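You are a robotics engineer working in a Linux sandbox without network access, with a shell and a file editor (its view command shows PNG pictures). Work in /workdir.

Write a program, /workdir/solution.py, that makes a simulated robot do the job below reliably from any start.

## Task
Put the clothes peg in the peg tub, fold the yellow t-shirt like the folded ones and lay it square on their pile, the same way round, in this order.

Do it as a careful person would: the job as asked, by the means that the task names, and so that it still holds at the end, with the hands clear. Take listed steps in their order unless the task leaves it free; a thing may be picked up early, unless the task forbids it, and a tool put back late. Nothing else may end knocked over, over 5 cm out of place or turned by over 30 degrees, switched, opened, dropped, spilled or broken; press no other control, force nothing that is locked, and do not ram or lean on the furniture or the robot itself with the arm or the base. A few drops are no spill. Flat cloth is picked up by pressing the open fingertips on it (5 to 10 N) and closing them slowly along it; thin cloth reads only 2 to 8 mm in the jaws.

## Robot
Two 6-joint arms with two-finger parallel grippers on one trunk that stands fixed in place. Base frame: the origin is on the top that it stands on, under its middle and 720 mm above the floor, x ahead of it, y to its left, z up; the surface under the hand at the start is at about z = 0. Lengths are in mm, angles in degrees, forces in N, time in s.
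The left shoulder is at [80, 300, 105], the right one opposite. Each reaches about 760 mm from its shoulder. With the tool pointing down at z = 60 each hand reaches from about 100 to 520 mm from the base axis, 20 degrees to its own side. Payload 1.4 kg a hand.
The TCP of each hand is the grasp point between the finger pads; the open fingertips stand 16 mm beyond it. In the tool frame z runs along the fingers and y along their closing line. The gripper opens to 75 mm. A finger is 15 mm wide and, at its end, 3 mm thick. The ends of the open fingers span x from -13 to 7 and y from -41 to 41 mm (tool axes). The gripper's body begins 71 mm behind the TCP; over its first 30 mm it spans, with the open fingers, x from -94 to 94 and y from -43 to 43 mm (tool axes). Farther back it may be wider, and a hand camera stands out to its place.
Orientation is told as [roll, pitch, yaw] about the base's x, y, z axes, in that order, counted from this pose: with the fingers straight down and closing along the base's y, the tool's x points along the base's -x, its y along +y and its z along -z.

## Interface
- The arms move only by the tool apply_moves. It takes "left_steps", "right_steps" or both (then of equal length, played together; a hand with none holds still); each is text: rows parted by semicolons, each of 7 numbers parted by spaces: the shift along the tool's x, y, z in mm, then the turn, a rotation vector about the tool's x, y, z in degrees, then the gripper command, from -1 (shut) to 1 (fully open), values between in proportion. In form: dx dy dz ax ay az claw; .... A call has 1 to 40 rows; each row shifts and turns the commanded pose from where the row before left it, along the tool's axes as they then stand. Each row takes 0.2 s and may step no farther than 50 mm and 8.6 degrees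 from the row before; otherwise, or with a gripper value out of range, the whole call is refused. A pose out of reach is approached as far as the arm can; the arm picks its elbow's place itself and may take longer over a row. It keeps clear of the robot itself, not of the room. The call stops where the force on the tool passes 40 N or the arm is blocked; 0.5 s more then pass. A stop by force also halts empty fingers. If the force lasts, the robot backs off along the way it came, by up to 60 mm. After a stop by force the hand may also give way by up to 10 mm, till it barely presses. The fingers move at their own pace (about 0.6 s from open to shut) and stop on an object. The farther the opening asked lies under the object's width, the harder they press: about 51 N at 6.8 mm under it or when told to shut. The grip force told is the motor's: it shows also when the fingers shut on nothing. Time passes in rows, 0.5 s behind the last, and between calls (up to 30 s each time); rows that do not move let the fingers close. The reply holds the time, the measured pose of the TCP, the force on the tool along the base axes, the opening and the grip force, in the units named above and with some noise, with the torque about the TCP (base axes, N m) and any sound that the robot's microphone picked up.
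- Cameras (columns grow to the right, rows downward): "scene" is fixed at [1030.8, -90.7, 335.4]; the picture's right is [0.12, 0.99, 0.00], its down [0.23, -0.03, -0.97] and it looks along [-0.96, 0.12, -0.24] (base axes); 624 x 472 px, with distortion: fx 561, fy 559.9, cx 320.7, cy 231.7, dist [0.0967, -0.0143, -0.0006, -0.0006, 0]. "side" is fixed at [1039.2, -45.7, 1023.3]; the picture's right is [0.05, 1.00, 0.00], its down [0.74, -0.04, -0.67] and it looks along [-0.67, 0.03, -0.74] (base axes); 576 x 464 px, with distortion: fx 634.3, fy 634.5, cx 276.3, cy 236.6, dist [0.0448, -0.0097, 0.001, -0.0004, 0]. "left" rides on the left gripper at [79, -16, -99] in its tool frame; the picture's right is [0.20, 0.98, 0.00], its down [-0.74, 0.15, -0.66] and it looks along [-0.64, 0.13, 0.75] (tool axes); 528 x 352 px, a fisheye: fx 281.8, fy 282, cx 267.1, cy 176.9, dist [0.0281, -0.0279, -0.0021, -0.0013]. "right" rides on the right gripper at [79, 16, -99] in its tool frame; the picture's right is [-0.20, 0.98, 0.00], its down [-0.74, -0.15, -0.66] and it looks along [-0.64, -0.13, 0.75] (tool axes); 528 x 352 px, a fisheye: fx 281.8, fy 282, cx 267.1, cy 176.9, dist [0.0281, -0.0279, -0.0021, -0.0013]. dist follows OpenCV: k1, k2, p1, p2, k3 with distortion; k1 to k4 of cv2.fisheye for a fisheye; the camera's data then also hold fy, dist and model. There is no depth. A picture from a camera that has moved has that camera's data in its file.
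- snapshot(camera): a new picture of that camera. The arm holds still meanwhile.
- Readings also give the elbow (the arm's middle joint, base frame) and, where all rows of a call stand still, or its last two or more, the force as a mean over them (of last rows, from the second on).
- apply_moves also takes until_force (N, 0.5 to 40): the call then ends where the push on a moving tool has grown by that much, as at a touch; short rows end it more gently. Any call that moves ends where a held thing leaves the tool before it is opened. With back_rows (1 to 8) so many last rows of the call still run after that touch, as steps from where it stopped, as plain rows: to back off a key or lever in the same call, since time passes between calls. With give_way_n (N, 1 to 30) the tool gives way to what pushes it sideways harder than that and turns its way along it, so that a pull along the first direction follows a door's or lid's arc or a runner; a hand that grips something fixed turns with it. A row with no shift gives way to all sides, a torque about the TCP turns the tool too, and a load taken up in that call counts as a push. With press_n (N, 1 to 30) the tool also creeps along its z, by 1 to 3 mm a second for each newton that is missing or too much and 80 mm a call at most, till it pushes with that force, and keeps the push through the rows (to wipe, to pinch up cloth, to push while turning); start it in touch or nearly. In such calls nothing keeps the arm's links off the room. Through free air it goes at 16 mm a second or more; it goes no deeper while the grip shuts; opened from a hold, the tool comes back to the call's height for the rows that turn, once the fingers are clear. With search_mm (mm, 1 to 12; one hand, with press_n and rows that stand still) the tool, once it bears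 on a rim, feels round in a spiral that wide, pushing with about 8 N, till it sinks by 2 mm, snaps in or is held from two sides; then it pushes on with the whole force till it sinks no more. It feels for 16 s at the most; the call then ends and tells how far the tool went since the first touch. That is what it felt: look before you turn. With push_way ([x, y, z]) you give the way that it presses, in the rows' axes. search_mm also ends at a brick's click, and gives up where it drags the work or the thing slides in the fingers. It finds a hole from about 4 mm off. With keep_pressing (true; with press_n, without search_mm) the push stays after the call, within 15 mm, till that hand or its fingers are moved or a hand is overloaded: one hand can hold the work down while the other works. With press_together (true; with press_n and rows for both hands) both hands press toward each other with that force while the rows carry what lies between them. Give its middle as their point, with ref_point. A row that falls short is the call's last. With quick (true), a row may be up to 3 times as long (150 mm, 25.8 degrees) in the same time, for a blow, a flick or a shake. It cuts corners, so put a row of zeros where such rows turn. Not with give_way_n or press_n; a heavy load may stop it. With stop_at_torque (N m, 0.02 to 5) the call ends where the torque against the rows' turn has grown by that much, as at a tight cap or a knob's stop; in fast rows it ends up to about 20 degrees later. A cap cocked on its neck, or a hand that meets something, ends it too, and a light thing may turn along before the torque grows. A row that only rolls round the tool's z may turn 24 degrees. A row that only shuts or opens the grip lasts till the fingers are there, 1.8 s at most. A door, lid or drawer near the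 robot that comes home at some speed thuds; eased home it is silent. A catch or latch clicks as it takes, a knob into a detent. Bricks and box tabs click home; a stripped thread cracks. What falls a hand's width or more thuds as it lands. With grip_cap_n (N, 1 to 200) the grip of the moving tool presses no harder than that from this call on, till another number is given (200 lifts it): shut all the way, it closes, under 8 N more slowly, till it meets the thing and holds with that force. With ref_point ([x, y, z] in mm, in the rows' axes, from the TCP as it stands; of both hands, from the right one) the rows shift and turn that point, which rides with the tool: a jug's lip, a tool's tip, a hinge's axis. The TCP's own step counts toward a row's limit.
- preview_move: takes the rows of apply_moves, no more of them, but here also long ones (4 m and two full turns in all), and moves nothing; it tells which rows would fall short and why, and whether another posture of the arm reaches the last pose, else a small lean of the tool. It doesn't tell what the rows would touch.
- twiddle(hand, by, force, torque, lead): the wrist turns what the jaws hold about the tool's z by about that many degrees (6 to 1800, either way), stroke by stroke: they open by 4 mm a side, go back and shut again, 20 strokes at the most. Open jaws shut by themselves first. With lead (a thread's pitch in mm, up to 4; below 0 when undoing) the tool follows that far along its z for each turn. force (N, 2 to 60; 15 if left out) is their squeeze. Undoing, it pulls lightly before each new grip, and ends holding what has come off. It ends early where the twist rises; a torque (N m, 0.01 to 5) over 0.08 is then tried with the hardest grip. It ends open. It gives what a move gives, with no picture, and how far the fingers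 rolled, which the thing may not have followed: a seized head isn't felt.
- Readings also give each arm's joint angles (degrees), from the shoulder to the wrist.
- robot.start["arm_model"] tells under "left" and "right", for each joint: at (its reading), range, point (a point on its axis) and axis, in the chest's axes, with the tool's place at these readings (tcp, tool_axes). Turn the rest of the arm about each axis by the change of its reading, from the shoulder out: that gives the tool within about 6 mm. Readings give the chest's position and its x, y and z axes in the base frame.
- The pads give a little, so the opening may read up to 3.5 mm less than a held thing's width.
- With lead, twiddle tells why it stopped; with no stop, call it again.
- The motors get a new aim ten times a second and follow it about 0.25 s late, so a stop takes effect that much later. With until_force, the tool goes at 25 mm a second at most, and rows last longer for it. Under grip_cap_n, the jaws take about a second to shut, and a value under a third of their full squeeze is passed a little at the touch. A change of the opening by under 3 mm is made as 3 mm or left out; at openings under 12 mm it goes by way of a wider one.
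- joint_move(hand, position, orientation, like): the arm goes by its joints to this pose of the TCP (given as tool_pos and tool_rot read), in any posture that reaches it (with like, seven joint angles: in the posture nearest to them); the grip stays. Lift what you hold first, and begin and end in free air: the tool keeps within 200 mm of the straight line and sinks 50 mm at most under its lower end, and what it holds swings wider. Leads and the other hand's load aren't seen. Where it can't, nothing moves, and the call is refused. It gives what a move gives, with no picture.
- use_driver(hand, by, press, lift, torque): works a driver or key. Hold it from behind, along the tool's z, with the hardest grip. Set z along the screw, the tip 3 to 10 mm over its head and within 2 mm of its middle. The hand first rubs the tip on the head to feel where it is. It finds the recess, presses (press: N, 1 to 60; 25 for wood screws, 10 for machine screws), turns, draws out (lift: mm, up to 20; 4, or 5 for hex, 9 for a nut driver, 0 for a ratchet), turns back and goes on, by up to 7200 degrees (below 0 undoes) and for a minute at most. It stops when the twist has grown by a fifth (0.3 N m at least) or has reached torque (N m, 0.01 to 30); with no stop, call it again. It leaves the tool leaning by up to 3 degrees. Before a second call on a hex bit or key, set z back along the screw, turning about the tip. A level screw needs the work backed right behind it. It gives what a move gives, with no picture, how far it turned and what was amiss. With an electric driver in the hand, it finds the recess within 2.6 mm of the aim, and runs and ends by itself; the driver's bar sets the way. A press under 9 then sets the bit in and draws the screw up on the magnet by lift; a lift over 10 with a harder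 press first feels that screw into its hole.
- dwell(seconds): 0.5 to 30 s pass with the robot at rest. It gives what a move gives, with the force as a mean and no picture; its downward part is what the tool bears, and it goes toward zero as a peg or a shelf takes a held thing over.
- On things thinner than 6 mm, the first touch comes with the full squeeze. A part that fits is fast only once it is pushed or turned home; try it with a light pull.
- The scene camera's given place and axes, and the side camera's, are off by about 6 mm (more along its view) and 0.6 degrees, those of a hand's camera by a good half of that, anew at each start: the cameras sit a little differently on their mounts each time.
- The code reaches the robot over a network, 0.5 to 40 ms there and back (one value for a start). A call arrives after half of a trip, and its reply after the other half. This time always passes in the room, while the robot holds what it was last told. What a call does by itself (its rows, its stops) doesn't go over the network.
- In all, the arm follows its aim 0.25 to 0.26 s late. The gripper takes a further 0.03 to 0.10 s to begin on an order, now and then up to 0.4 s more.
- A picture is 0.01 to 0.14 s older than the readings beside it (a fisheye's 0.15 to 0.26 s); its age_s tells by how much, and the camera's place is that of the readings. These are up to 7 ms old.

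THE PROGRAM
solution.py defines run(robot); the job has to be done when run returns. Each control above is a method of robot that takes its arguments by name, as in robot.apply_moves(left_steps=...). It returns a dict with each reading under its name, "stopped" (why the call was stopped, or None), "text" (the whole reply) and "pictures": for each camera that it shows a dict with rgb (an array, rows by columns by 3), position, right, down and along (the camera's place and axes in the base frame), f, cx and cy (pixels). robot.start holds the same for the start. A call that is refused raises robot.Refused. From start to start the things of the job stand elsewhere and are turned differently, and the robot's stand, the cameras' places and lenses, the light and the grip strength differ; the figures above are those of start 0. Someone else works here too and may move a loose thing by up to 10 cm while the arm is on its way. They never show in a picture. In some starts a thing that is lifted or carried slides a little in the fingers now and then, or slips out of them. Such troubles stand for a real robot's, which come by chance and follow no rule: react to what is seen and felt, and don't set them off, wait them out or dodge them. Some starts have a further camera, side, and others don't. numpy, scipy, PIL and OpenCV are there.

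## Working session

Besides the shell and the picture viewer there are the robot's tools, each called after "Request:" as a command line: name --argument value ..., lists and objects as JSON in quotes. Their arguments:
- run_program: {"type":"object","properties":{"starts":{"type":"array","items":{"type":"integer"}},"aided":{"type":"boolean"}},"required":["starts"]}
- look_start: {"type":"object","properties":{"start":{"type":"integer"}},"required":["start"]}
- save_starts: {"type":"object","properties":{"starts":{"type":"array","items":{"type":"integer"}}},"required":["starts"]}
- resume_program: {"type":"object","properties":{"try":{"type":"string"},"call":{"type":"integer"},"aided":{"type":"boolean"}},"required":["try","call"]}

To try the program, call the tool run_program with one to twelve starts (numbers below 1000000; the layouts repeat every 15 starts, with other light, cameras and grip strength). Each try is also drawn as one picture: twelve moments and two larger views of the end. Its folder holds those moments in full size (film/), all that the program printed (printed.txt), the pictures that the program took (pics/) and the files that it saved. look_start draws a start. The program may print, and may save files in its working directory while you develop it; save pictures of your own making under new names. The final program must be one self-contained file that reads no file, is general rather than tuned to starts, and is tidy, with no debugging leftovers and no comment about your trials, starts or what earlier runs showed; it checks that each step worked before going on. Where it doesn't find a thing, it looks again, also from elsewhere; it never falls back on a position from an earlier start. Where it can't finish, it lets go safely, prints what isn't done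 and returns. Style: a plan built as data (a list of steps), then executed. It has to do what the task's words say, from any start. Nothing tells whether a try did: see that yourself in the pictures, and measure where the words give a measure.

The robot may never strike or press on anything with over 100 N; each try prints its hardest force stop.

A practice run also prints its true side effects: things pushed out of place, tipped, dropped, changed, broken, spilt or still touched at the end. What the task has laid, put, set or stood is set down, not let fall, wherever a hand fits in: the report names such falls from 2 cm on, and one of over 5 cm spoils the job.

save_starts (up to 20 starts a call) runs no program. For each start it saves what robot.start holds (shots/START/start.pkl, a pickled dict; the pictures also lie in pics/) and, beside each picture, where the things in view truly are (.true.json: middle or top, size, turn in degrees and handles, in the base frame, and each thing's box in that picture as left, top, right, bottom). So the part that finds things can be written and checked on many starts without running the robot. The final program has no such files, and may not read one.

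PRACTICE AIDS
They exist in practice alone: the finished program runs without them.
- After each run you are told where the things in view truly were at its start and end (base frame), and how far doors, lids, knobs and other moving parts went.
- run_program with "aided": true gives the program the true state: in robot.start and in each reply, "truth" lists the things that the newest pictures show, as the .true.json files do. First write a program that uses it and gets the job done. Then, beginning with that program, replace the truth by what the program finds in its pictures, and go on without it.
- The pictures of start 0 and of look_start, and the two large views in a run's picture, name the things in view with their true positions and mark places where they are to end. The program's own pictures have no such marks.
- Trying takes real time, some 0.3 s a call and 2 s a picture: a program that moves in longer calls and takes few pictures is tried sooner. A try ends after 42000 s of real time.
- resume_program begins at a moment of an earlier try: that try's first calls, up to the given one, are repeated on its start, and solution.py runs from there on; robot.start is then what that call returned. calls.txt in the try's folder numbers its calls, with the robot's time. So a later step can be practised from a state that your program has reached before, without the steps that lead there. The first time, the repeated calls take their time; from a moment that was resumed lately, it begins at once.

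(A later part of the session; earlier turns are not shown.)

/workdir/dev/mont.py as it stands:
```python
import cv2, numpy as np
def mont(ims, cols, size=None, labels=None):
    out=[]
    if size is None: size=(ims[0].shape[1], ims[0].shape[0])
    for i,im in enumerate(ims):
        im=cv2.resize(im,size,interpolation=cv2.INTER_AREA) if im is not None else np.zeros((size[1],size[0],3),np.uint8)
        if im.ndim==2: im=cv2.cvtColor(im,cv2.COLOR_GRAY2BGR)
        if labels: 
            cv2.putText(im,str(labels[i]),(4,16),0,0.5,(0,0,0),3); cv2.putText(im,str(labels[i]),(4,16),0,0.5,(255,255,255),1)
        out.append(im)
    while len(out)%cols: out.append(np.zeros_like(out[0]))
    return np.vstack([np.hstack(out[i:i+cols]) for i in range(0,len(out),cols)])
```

View /workdir/view/scene.png

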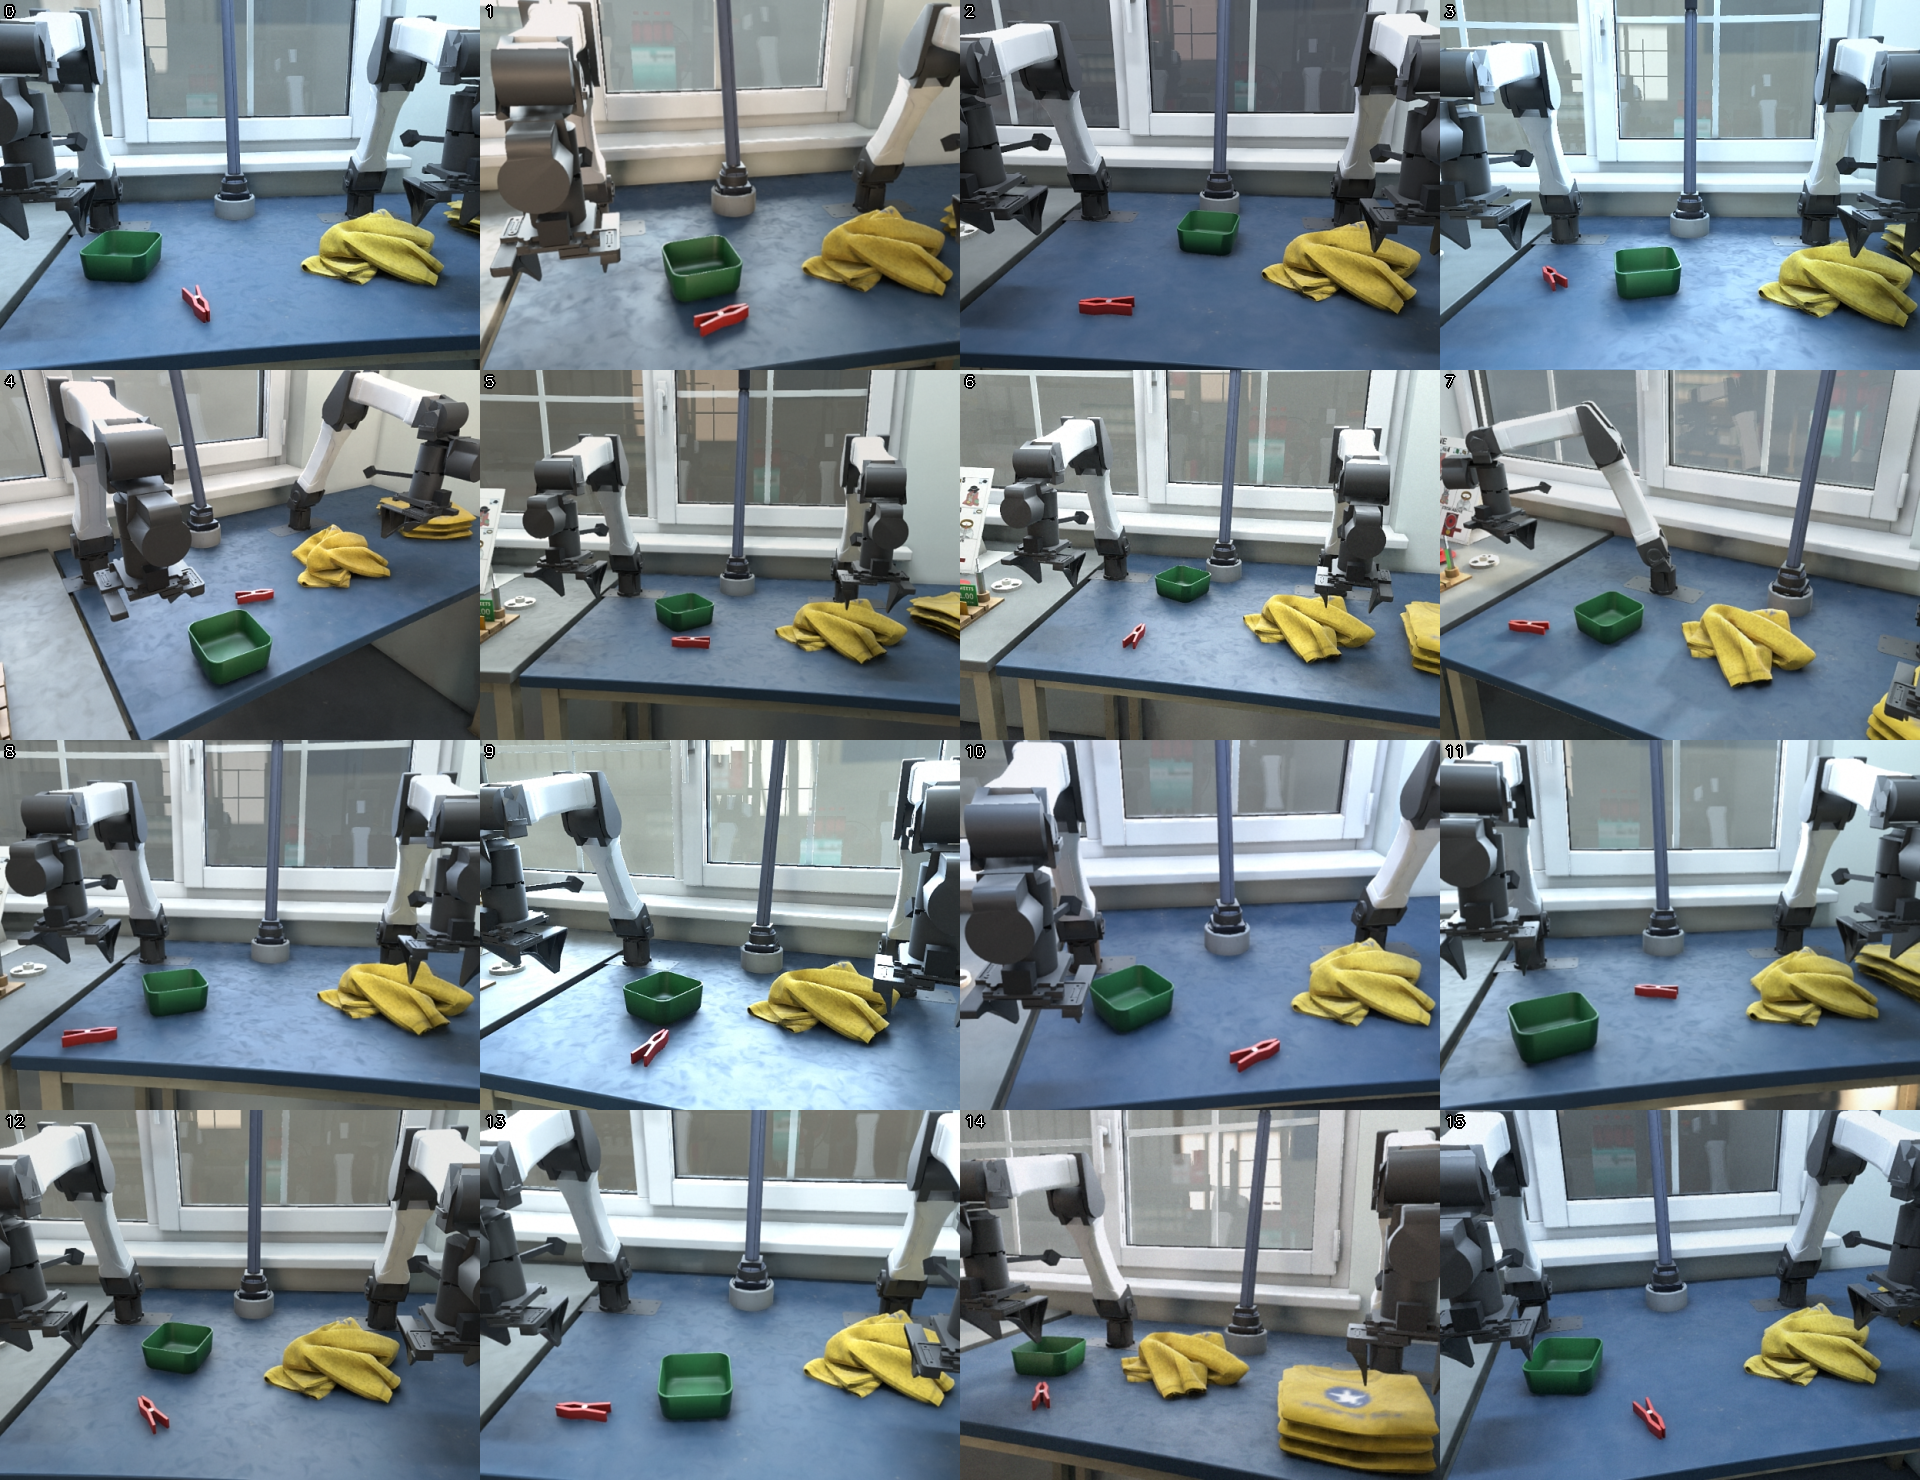

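View /workdir/view/side.png

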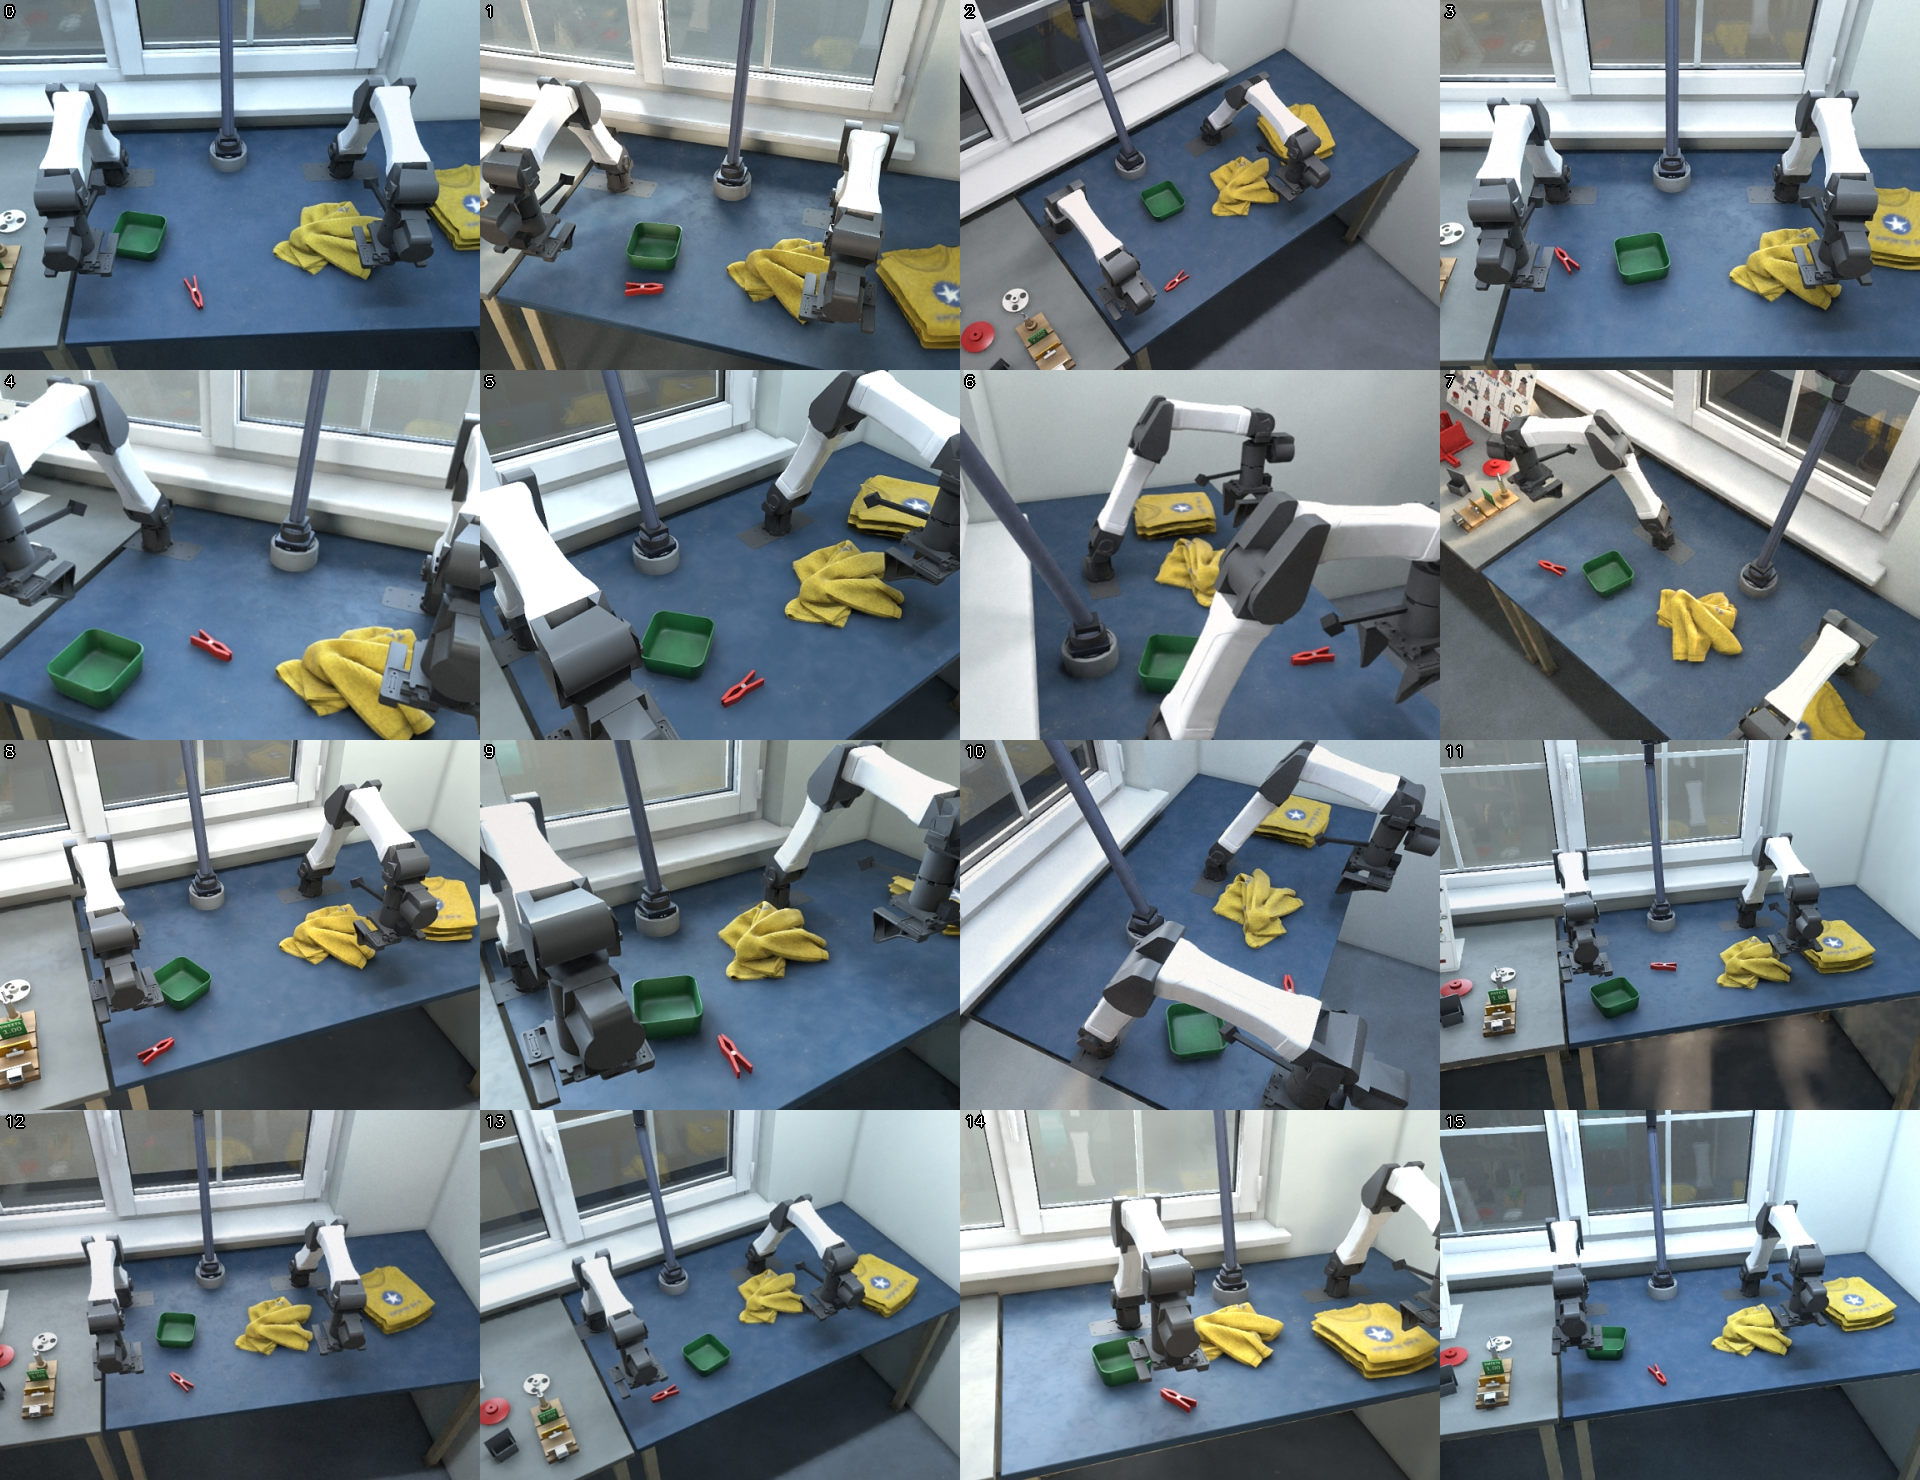

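```bash
cd /workdir; python3 - <<'E'
import sys; sys.path.insert(0,'dev')
from mont import *
import json,glob,pickle
for s in range(15):
    for t in json.load(open(f'shots/{s}/pics/000_scene.true.json'))['things']:
        if t['name']=='yellow t-shirt':
            c=np.array(t['centre']); n=np.array(t['neck'])-c
            a=np.arctan2(n[1],n[0]); R=np.array([[np.cos(a),np.sin(a)],[-np.sin(a),np.cos(a)]])
            oc=np.array(t['own_corners'])-c
            print(s, round(np.degrees(a)), np.round(oc[:,:2]@R.T).tolist(), np.array(t['own_corners'])[:,2])
ims=[]
for s,cam in [(14,'scene'),(14,'side'),(7,'side'),(10,'side'),(5,'side'),(4,'side')]:
    t=[t for t in json.load(open(f'shots/{s}/pics/000_{cam}.true.json'))['things'] if t['name']=='yellow t-shirt'][0]
    b=t['box']; im=cv2.imread(f'shots/{s}/pics/000_{cam}.png')
    cx,cy=(b[0]+b[2])//2,(b[1]+b[3])//2; r=int((b[2]-b[0])*.6)
    ims.append(cv2.resize(cv2.getRectSubPix(im,(2*r,2*r),(cx,cy)),(520,520),interpolation=cv2.INTER_CUBIC))
cv2.imwrite('view/a.png',mont(ims,3))
E
```

```text
0 -128 [[-56.0, 21.0], [-5.0, 37.0], [-16.0, -31.0], [99.0, 107.0]] [6. 2. 1. 7.]
1 -134 [[-56.0, 21.0], [-4.0, 37.0], [-16.0, -31.0], [100.0, 106.0]] [6. 2. 1. 7.]
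2 -129 [[-56.0, 21.0], [-5.0, 37.0], [-16.0, -31.0], [99.0, 106.0]] [6. 2. 1. 7.]
3 -129 [[-56.0, 21.0], [-5.0, 37.0], [-17.0, -30.0], [99.0, 106.0]] [6. 2. 1. 7.]
4 -126 [[-56.0, 21.0], [-4.0, 36.0], [-16.0, -31.0], [99.0, 107.0]] [6. 2. 1. 7.]
5 -142 [[-56.0, 21.0], [-5.0, 36.0], [-17.0, -31.0], [99.0, 107.0]] [6. 2. 1. 7.]
6 -153 [[-55.0, 21.0], [-4.0, 37.0], [-16.0, -31.0], [100.0, 106.0]] [6. 2. 1. 7.]
7 -144 [[-56.0, 22.0], [-4.0, 37.0], [-16.0, -30.0], [100.0, 106.0]] [6. 2. 1. 7.]
8 -147 [[-56.0, 21.0], [-4.0, 37.0], [-15.0, -31.0], [100.0, 106.0]] [6. 2. 1. 7.]
9 -119 [[-57.0, 21.0], [-5.0, 37.0], [-16.0, -31.0], [99.0, 107.0]] [6. 2. 1. 7.]
10 -123 [[-55.0, 21.0], [-4.0, 37.0], [-16.0, -31.0], [100.0, 107.0]] [6. 2. 1. 7.]
11 -114 [[-56.0, 21.0], [-4.0, 36.0], [-16.0, -31.0], [100.0, 107.0]] [6. 2. 1. 7.]
12 -119 [[-56.0, 21.0], [-5.0, 37.0], [-16.0, -31.0], [99.0, 107.0]] [6. 2. 1. 7.]
13 -121 [[-56.0, 22.0], [-5.0, 37.0], [-17.0, -31.0], [100.0, 106.0]] [6. 2. 1. 7.]
14 -145 [[-55.0, 22.0], [-3.0, 38.0], [-16.0, -30.0], [102.0, 106.0]] [6. 2. 1. 7.]
```

View /workdir/view/a.png

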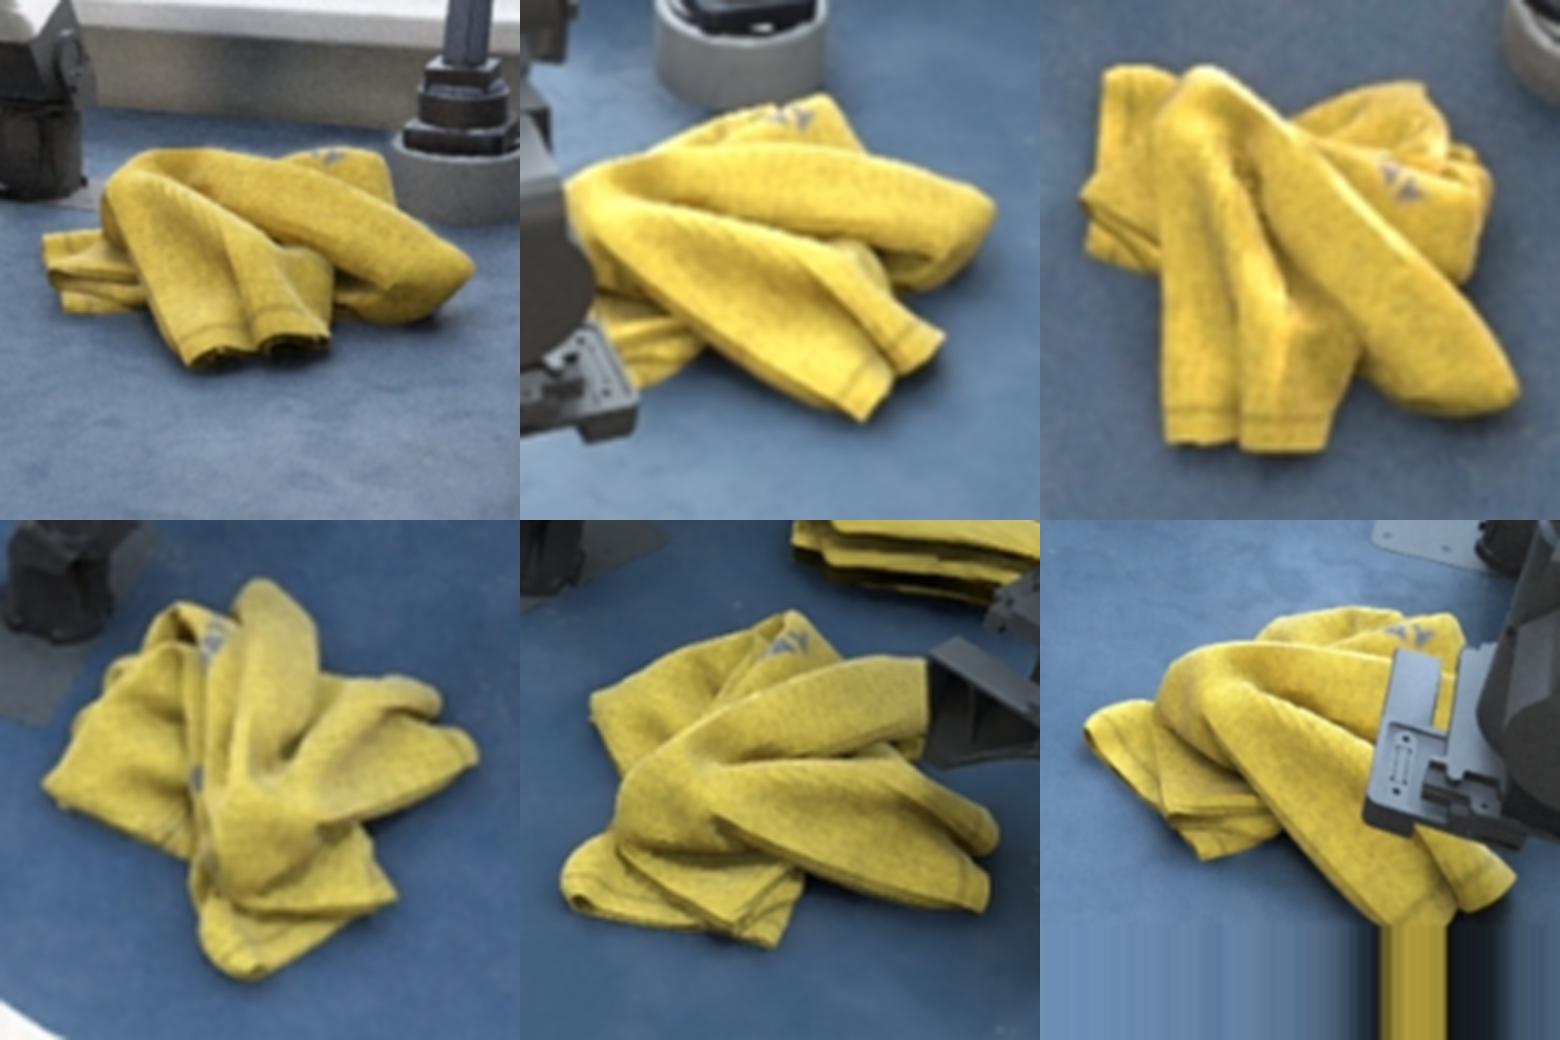

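Request:
look_start --start 14

```text
clock: 0.0
left_tool_pos: [396.1, 296.3, 109.2]
left_tool_rot: [-0.3, 1.5, 0.1]
left_ft_force: [0.2, -0.4, -0.3]
left_wrist_torque: [0.03, -0.07, 0.01]
left_opening: 75.0
left_finger_force: 0.0
left_joint angles: [0.4, 25.5, 0.0, 77.0, 78.9, 89.7, 0.5]
left_elbow: [193.9, 299.0, 343.0]
right_tool_pos: [399.8, -296.9, 117.1]
right_tool_rot: [0.2, 1.4, -0.1]
right_ft_force: [0.6, 0.1, 0.3]
right_wrist_torque: [0.01, -0.04, 0.04]
right_opening: 75.0
right_finger_force: 0.1
right_joint angles: [0.4, 26.5, 0.0, 73.8, 81.1, 89.7, 0.4]
right_elbow: [198.1, -299.0, 341.1]
chest position: [0.1, -0.1, 104.9]
chest axes: [[1.0, 0.0, 0.0], [0.0, 1.0, 0.0], [0.0, 0.0, 1.0]]
pictures: runs/002_start14/pics/000_scene.png, runs/002_start14/pics/000_right.png, runs/002_start14/pics/000_left.png, runs/002_start14/pics/000_side.png
```

```bash
which gcc g++ cc clang tcc rustc go make; python3 -m pip list 2>/dev/null; lscpu | head -20; ls /workdir/runs /workdir/runs/*
```

```text
/workdir/runs:
002_start14

/workdir/runs/002_start14:
picswhich: no gcc in (/usr/local/sbin:/usr/local/bin:/usr/sbin:/usr/bin:/sbin:/bin)
which: no g++ in (/usr/local/sbin:/usr/local/bin:/usr/sbin:/usr/bin:/sbin:/bin)
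which: no cc in (/usr/local/sbin:/usr/local/bin:/usr/sbin:/usr/bin:/sbin:/bin)
which: no clang in (/usr/local/sbin:/usr/local/bin:/usr/sbin:/usr/bin:/sbin:/bin)
which: no tcc in (/usr/local/sbin:/usr/local/bin:/usr/sbin:/usr/bin:/sbin:/bin)
which: no rustc in (/usr/local/sbin:/usr/local/bin:/usr/sbin:/usr/bin:/sbin:/bin)
which: no go in (/usr/local/sbin:/usr/local/bin:/usr/sbin:/usr/bin:/sbin:/bin)
which: no make in (/usr/local/sbin:/usr/local/bin:/usr/sbin:/usr/bin:/sbin:/bin)
bash: lscpu: command not found
```

```bash
cd /workdir; cat > dev/kin.py <<'E'
import numpy as np, pickle
from scipy.spatial.transform import Rotation as Rot
R0=np.diag([-1.,1,-1])
def rot(rpy): return Rot.from_euler('xyz',rpy,degrees=True).as_matrix()@R0
def rpy(R): return Rot.from_matrix(R@R0).as_euler('xyz',degrees=True)
S=pickle.load(open('/workdir/shots/0/start.pkl','rb'))
def rodr(a,t):
    K=np.array([[0,-a[2],a[1]],[a[2],0,-a[0]],[-a[1],a[0],0]])
    return np.eye(3)+np.sin(t)*K+(1-np.cos(t))*K@K
class Kin:
    def __init__(s,m,chest=(0,0,105.)):
        i=[0,1,3,4,5,6]
        s.at=np.array(m['at'])[i]; s.rng=np.array(m['range'])[i]; s.pt=np.array(m['point'])[i]+chest; s.ax=np.array(m['axis'])[i]
        s.ax/=np.linalg.norm(s.ax,axis=1)[:,None]
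        s.tcp=np.array(m['tcp'])+chest; s.R=np.array(m['tool_axes']).T
    def fk(s,q,jac=False):
        R=np.eye(3); t=np.zeros(3); P=[];A=[]
        for k in range(6):
            P.append(R@s.pt[k]+t); A.append(R@s.ax[k])
            r=rodr(s.ax[k],np.radians(q[k]-s.at[k]))
            t=R@(s.pt[k]-r@s.pt[k])+t; R=R@r
        p=R@s.tcp+t; Rt=R@s.R
        if not jac: return p,Rt
        P=np.array(P);A=np.array(A)
        return p,Rt,np.vstack([np.cross(A,p-P).T,A.T*200]),P
    def ik(s,p,R,q=None,n=60):
        q=s.at.copy() if q is None else np.array(q,float)
        for _ in range(n):
            a,b,J,_P=s.fk(q,True)
            e=np.r_[p-a,200*Rot.from_matrix(R@b.T).as_rotvec()]
            if np.linalg.norm(e)<.3: break
            d=np.degrees(np.linalg.solve(J.T@J+100*np.eye(6),J.T@e))
            d*=min(1,20/np.abs(d).max())
            q=np.clip(q+d,s.rng[:,0],s.rng[:,1])
        return q,np.linalg.norm(e)
KL=Kin(S['arm_model']['left']); KR=Kin(S['arm_model']['right'])
if __name__=='__main__':
    for pitch in [20,0,-20,-45,-70,-90,-120]:
        print('pitch',pitch)
        for z in [10,60,120,200,300,400,500,600,700,800]:
            ok=[r for r in range(60,860,20) if KL.ik(np.array([60+r,300,z]),rot([0,pitch,0]))[1]<1]
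            print('  z',z,'r',(min(ok),max(ok)) if ok else None)
E
python3 dev/kin.py
```

```text
pitch 20
  z 10 r (60, 360)
  z 60 r (60, 300)
  z 120 r (120, 180)
  z 200 r None
  z 300 r None
  z 400 r None
  z 500 r None
  z 600 r None
  z 700 r None
  z 800 r None
pitch 0
  z 10 r (60, 460)
  z 60 r (60, 440)
  z 120 r (60, 380)
  z 200 r None
  z 300 r None
  z 400 r None
  z 500 r None
  z 600 r None
  z 700 r None
  z 800 r None
pitch -20
  z 10 r (60, 540)
  z 60 r (60, 540)
  z 120 r (60, 500)
  z 200 r (120, 440)
  z 300 r None
  z 400 r None
  z 500 r None
  z 600 r None
  z 700 r None
  z 800 r None
pitch -45
  z 10 r (140, 660)
  z 60 r (100, 640)
  z 120 r (60, 620)
  z 200 r (60, 580)
  z 300 r (120, 480)
  z 400 r None
  z 500 r None
  z 600 r None
  z 700 r None
  z 800 r None
pitch -70
  z 10 r (320, 740)
  z 60 r (280, 740)
  z 120 r (200, 720)
  z 200 r (120, 700)
  z 300 r (60, 620)
  z 400 r (80, 520)
  z 500 r None
  z 600 r None
  z 700 r None
  z 800 r None
pitch -90
  z 10 r (520, 760)
  z 60 r (440, 760)
  z 120 r (340, 760)
  z 200 r (220, 740)
  z 300 r (100, 700)
  z 400 r (60, 640)
  z 500 r (60, 520)
  z 600 r None
  z 700 r None
  z 800 r None
pitch -120
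  z 10 r (700, 720)
  z 60 r (700, 740)
  z 120 r (680, 760)
  z 200 r (620, 760)
  z 300 r (220, 740)
  z 400 r (140, 720)
  z 500 r (60, 660)
  z 600 r (60, 560)
  z 700 r (180, 320)
  z 800 r None
```

```bash
cd /workdir; cat > dev/lib0.py <<'E'
import time, pickle
import numpy as np, cv2
from scipy.spatial.transform import Rotation as Rot
R0=np.diag([-1.,1,-1])
def rot(rpy): return Rot.from_euler('xyz',rpy,degrees=True).as_matrix()@R0
def rpy(R): return Rot.from_matrix(R@R0).as_euler('xyz',degrees=True)
BASE={'left':np.array([60.,300]),'right':np.array([60.,-300])}
def aim(h,p,tilt=0,roll=0):
    d=np.array(p[:2])-BASE[h]; az=np.degrees(np.arctan2(d[1],d[0]))
    return rot([0,-tilt,az])@Rot.from_euler('z',roll,degrees=True).as_matrix()
class Bot:
    def __init__(s,robot):
        s.r=robot; s.last=robot.start; s.t0=time.time(); s.n=0
        s.cmd={h:(np.array(s.last[h+'_tool_pos']),rot(s.last[h+'_tool_rot'])) for h in('left','right')}
        s.g={h:(1. if s.last[h+'_opening']>40 else -1.) for h in('left','right')}
    def pose(s,h): return np.array(s.last[h+'_tool_pos']),rot(s.last[h+'_tool_rot'])
    def log(s,tag=''):
        L=s.last
        print(f"[{s.n} {time.time()-s.t0:.0f}s sim {L['clock']}] {tag}",'stop',L['stopped'])
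        for h in('left','right'):
            print('    ',h[0],L[h+'_tool_pos'],L[h+'_tool_rot'],'cmd',np.round(s.cmd[h][0]),'F',L[h+'_ft_force'],'op',L[h+'_opening'],L[h+'_finger_force'])
        for t in L.get('truth',[]) or []:
            if t['name']=='yellow t-shirt': print('    T',{k:v for k,v in t.items() if k in('own_corners','neck','lies_open','top_z')}); break
    def go(s,tag='',speed=40,tail=0,**kw):
        ways={h:kw.pop(h) for h in('left','right') if h in kw}
        rows={h:[] for h in ways}
        for i in range(len(next(iter(ways.values())))):
            n=1
            for h in ways:
                p,R,g=ways[h][i]; a,A=s.cmd[h]
                p=a if p is None else np.array(p,float); R=A if R is None else R
                n=max(n,np.linalg.norm(p-a)/speed,np.degrees(Rot.from_matrix(A.T@R).magnitude())/(25 if kw.get('quick') else 8))
            n=int(np.ceil(n))
            for h in ways:
                p,R,g=ways[h][i]; a,A=s.cmd[h]
                p=a if p is None else np.array(p,float); R=A if R is None else R
                if g is not None: s.g[h]=g
                rv=Rot.from_matrix(A.T@R).as_rotvec()/n; C=A
                for k in range(n):
                    rows[h].append([*(C.T@(p-a)/n),*np.degrees(rv),s.g[h]]); C=C@Rot.from_rotvec(rv).as_matrix()
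                s.cmd[h]=(p,R)
        for h in ways: rows[h]+=[[0]*6+[s.g[h]]]*tail
        N=len(next(iter(rows.values())))
        for k in range(0,N,40):
            a={h+'_steps':'; '.join(' '.join(f'{v:.3f}' for v in r) for r in rows[h][k:k+40]) for h in ways}
            s.last=s.r.apply_moves(**a,**kw); s.n+=1
            if s.last['stopped']: break
        s.log(tag)
        return s.last
    def snap(s,*cams):
        out=[]
        for c in cams:
            r=s.r.snapshot(camera=c); s.n+=1; out.append(r['pictures'][c]); s.last=r
        s.log('snap '+','.join(cams))
        return out
E
cat > dev/e1.py <<'E'
def run(robot):
    b=Bot(robot); b.log('start')
    r=b.go('up',left=[((400,300,250),aim('left',(400,300),30),1)],right=[((400,-300,250),aim('right',(400,-300),30),1)])
    print(r['text']); print(r.keys(), list(r.get('pictures',{})))
    for i in range(3): b.go('zero',left=[(None,None,1)],right=[(None,None,1)])
    r=robot.snapshot(camera='left'); print(r['text'],r.keys())
    b.go('look',left=[((420,280,330),aim('left',(400,300),10)@Rot.from_euler('y',0).as_matrix(),1)])
    b.snap('left')
    p=(250,520,260)
    b.go('look pile',left=[(p,aim('left',p,25),1)])
    b.snap('left','side')
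    p=(380,270,120)
    b.go('above',left=[(p,aim('left',p,0),1)])
    b.snap('left')
    b.go('down',left=[((380,270,25),None,1)],speed=20)
    b.snap('left')
    b.go('close',left=[(None,None,-1)],tail=3)
    p=(400,200,300)
    b.go('lift',left=[((380,270,120),None,-1),(p,aim('left',p,50),-1)])
    b.snap('side','scene')
    p=(430,150,560)
    b.go('lift',left=[(p,aim('left',p,110),-1)],tail=3)
    b.snap('side','scene','left')
E
cat dev/lib0.py dev/e1.py > solution.py
```

```text
(no output)
```

Request:
run_program --starts '[15]' --aided true

```text
start 15: the program crashed; ended at 5 s after 7 calls; force stops 0; side effects: none; picture: runs/003_start15/film.png
truly, at the start (base frame, mm): clothes peg middle [438.0, -93.0, 9.0], turned 17.0 degrees; tub top [285.0, -222.0, 4.0], turned 76.0 degrees; yellow t-shirt middle [300.0, 235.0, 26.0], its own corners (two of the hem, then the upper outer ends) [[351.0, 266.0, 6.0], [332.0, 216.0, 2.0], [285.0, 267.0, 1.0], [324.0, 91.0, 7.0]], the middle of its top edge [266.0, 191.0, 2.0], 21% lying open; peg tub middle [285.0, -222.0, 25.0], turned 76.0 degrees; price sign middle [363.0, -535.0, 48.0], turned 90.0 degrees; coin plate middle [415.0, -535.0, 38.0], turned 90.0 degrees; parts block middle [383.0, -535.0, 24.0], turned 90.0 degrees; centre rod middle [310.0, -535.0, 70.0], turned 90.0 degrees; chute plate middle [475.0, -535.0, 35.0], turned 90.0 degrees; dosing wheel middle [213.0, -535.0, 21.0], turned 90.0 degrees; folded yellow t-shirt middle [216.0, 572.0, 31.0], turned 102.0 degrees; folded yellow t-shirt middle [222.0, 584.0, 52.0], turned 101.0 degrees; folded yellow t-shirt middle [220.0, 579.0, 10.0], turned 99.0 degrees; coin box middle [392.0, -661.0, 51.0], turned 105.0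 degrees; domed lid middle [248.0, -665.0, 24.0], turned 90.0 degrees
truly, at the end (base frame, mm): clothes peg middle [438.0, -93.0, 9.0], turned 17.0 degrees; tub top [285.0, -222.0, 4.0], turned 76.0 degrees; yellow t-shirt middle [300.0, 235.0, 26.0], its own corners (two of the hem, then the upper outer ends) [[351.0, 266.0, 6.0], [332.0, 216.0, 2.0], [285.0, 267.0, 1.0], [324.0, 91.0, 7.0]], the middle of its top edge [266.0, 191.0, 2.0], 21% lying open; peg tub middle [285.0, -222.0, 25.0], turned 76.0 degrees; price sign middle [363.0, -535.0, 48.0], turned 90.0 degrees; centre rod middle [310.0, -535.0, 70.0], turned 90.0 degrees; coin plate middle [415.0, -535.0, 38.0], turned 90.0 degrees; chute plate middle [475.0, -535.0, 35.0], turned 90.0 degrees; parts block middle [383.0, -535.0, 24.0], turned 90.0 degrees; dosing wheel middle [213.0, -535.0, 21.0], turned 90.0 degrees; folded yellow t-shirt middle [222.0, 584.0, 52.0], turned 101.0 degrees; folded yellow t-shirt middle [216.0, 572.0, 31.0], turned 102.0 degrees; coin box middle [392.0, -661.0, 51.0], turned 105.0 degrees; folded yellow t-shirt middle [220.0, 579.0, 10.0], turned 99.0 degrees
gles', 'right_elbow', "left joints allow a turn about the tool's z of", "right joints allow a turn about the tool's z of", 'chest position', 'chest axes', 'truth', 'pictures']) []
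[2 2s sim 2.3] zero stop None
     l [399.4, 298.8, 248.0] [-0.2, -29.4, 0.1] cmd [400. 300. 250.] F [0.3, -0.2, 0.5] op 75.0 0.0
     r [399.8, -298.2, 248.4] [-0.1, -29.3, 0.2] cmd [ 400. -300.  250.] F [1.2, 0.1, 0.5] op 75.0 0.1
    T {'top_z': 80.0, 'own_corners': [[351.0, 266.0, 6.0], [332.0, 216.0, 2.0], [285.0, 267.0, 1.0], [324.0, 91.0, 7.0]], 'lies_open': 0.21, 'neck': [266.0, 191.0, 2.0]}
[3 2s sim 3.0] zero stop None
     l [399.4, 298.8, 248.1] [-0.2, -29.4, 0.1] cmd [400. 300. 250.] F [0.8, 0.0, 1.4] op 75.0 0.0
     r [399.8, -298.2, 248.4] [-0.1, -29.3, 0.2] cmd [ 400. -300.  250.] F [1.4, 0.1, 2.0] op 75.0 0.1
    T {'top_z': 80.0, 'own_corners': [[351.0, 266.0, 6.0], [332.0, 216.0, 2.0], [285.0, 267.0, 1.0], [324.0, 91.0, 7.0]], 'lies_open': 0.21, 'neck': [266.0, 191.0, 2.0]}
[4 3s sim 3.8] zero stop None
     l [399.4, 298.8, 248.1] [-0.2, -29.4, 0.1] cmd [400. 300. 250.] F [1.1, -0.6, 0.7] op 75.0 0.0
     r [399.8, -298.3, 248.4] [-0.1, -29.3, 0.2] cmd [ 400. -300.  250.] F [1.2, 0.1, -0.9] op 75.0 0.0
    T {'top_z': 80.0, 'own_corners': [[351.0, 266.0, 6.0], [332.0, 216.0, 2.0], [285.0, 267.0, 1.0], [324.0, 91.0, 7.0]], 'lies_open': 0.21, 'neck': [266.0, 191.0, 2.0]}
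taken dict_keys(['stopped', 'text', 'taken', 'truth', 'pictures'])
[5 4s sim 4.5] look stop None
     l [404.3, 296.9, 274.7] [-0.1, -25.0, -0.1] cmd [420. 280. 330.] F [-6.4, 0.2, -7.1] op 75.0 0.1
     r [399.8, -298.3, 248.4] [-0.1, -29.4, 0.2] cmd [ 400. -300.  250.] F [1.7, 1.5, 1.7] op 75.0 0.1
    T {'top_z': 80.0, 'own_corners': [[351.0, 266.0, 6.0], [332.0, 216.0, 2.0], [285.0, 267.0, 1.0], [324.0, 91.0, 7.0]], 'lies_open': 0.21, 'neck': [266.0, 191.0, 2.0]}
Traceback (most recent call last):
  File "solution.py", line 63, in run
    b.snap('left')
    ~~~~~~^^^^^^^^
  File "solution.py", line 54, in snap
    s.log('snap '+','.join(cams))
    ~~~~~^^^^^^^^^^^^^^^^^^^^^^^^
  File "solution.py", line 19, in log
    print(f"[{s.n} {time.time()-s.t0:.0f}s sim {L['clock']}] {tag}",'stop',L['stopped'])
                                                ~^^^^^^^^^
KeyError: 'clock'
```

```bash
cd /workdir; head -40 runs/003_start15/printed.txt | cut -c1-300; cat runs/003_start15/calls.txt | cut -c1-200; ls -R runs/003_start15
sed -i "s/out.append(r\['pictures'\]\[c\]); s.last=r/out.append(r['pictures'][c]); s.last={**s.last,'truth':r.get('truth')}/" dev/lib0.py; cat dev/lib0.py dev/e1.py > solution.py
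```

```text
[0 0s sim 0.0] start stop None
     l [397.7, 296.2, 113.8] [-0.3, 1.0, 0.1] cmd [398. 296. 114.] F [0.2, 0.4, -0.5] op 75.0 0.1
     r [395.9, -296.6, 121.4] [0.3, 2.3, 0.1] cmd [ 396. -297.  121.] F [-0.7, -0.3, 0.2] op 75.0 0.0
    T {'top_z': 80.0, 'own_corners': [[351.0, 266.0, 6.0], [332.0, 216.0, 2.0], [285.0, 267.0, 1.0], [324.0, 91.0, 7.0]], 'lies_open': 0.21, 'neck': [266.0, 191.0, 2.0]}
[1 1s sim 1.6] up stop None
     l [399.3, 298.8, 248.2] [-0.3, -29.4, 0.0] cmd [400. 300. 250.] F [-1.1, -0.9, -2.8] op 75.0 0.0
     r [399.5, -297.6, 248.6] [-0.1, -29.4, 0.3] cmd [ 400. -300.  250.] F [6.9, -0.6, 6.2] op 75.0 0.1
    T {'top_z': 80.0, 'own_corners': [[351.0, 266.0, 6.0], [332.0, 216.0, 2.0], [285.0, 267.0, 1.0], [324.0, 91.0, 7.0]], 'lies_open': 0.21, 'neck': [266.0, 191.0, 2.0]}
clock: 1.6
left_tool_pos: [399.3, 298.8, 248.2]
left_tool_rot: [-0.3, -29.4, 0.0]
left_ft_force: [-1.1, -0.9, -2.8]
left_wrist_torque: [0.0, -0.02, 0.13]
left_opening: 75.0
left_finger_force: 0.0
left_joint angles: [0.1, 2.8, 0.0, 74.9, 72.9, 89.8, 0.1]
left_elbow: [93.0, 299.9, 369.0]
right_tool_pos: [399.5, -297.6, 248.6]
right_tool_rot: [-0.1, -29.4, 0.3]
right_ft_force: [6.9, -0.6, 6.2]
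right_wrist_torque: [0.07, 0.1, 0.06]
right_opening: 75.0
right_finger_force: 0.1
right_joint angles: [0.5, 3.0, 0.0, 74.6, 73.0, 90.2, 0.1]
right_elbow: [94.0, -299.9, 369.1]
left joints allow a turn about the tool's z of: [120.0, -120.0]
right joints allow a turn about the tool's z of: [120.0, -120.0]
chest position: [-0.1, -0.1, 105.1]
chest axes: [[1.0, 0.0, 0.0], [0.0, 1.0, 0.0], [0.0, 0.0, 1.0]]
dict_keys(['stopped', 'text', 'clock', 'left_tool_pos', 'left_tool_rot', 'left_ft_force', 'left_wrist_torque', 'left_opening', 'left_finger_force', 'left_joint angles', 'left_elbow', 'right_tool_pos', 'right_tool_rot', 'right_ft_force', 'right_wrist_torque', 'right_opening', 'right_finger_force', 'r
[2 2s sim 2.3] zero stop None
     l [399.4, 298.8, 248.0] [-0.2, -29.4, 0.1] cmd [400. 300. 250.] F [0.3, -0.2, 0.5] op 75.0 0.0
     r [399.8, -298.2, 248.4] [-0.1, -29.3, 0.2] cmd [ 400. -300.  250.] F [1.2, 0.1, 0.5] op 75.0 0.1
    T {'top_z': 80.0, 'own_corners': [[351.0, 266.0, 6.0], [332.0, 216.0, 2.0], [285.0, 267.0, 1.0], [324.0, 91.0, 7.0]], 'lies_open': 0.21, 'neck': [266.0, 191.0, 2.0]}
[3 2s sim 3.0] zero stop None
     l [399.4, 298.8, 248.1] [-0.2, -29.4, 0.1] cmd [400. 300. 250.] F [0.8, 0.0, 1.4] op 75.0 0.0
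     r [399.8, -298.2, 248.4] [-0.1, -29.3, 0.2] cmd [ 400. -300.  250.] F [1.4, 0.1, 2.0] op 75.0 0.1
    T {'top_z': 80.0, 'own_corners': [[351.0, 266.0, 6.0], [332.0, 216.0, 2.0], [285.0, 267.0, 1.0], [324.0, 91.0, 7.0]], 'lies_open': 0.21, 'neck': [266.0, 191.0, 2.0]}
[4 3s sim 3.8] zero stop None
     l [399.4, 298.8, 248.1] [-0.2, -29.4, 0.1] cmd [400. 300. 250.] F [1.1, -0.6, 0.7] op 75.0 0.0
1 1.6 s apply_moves
2 2.3 s apply_moves
3 3.0 s apply_moves
4 3.8 s apply_moves
5 3.8 s snapshot
6 4.5 s apply_moves
7 4.5 s snapshot
runs/003_start15:
calls.txt
film
film.png
pics
printed.txt
solution.py

runs/003_start15/film:
00_0s.png
01_0s.png
02_0s.png
03_0s.png
04_0s.png
05_0s.png
06_5s.png
07_5s.png
08_5s.png
09_5s.png
10_5s.png
11_5s.png

runs/003_start15/pics:
000_left.json
000_left.png
000_right.json
000_right.png
000_scene.json
000_scene.png
000_side.json
000_side.png
005_left.json
005_left.png
007_left.json
007_left.png
```

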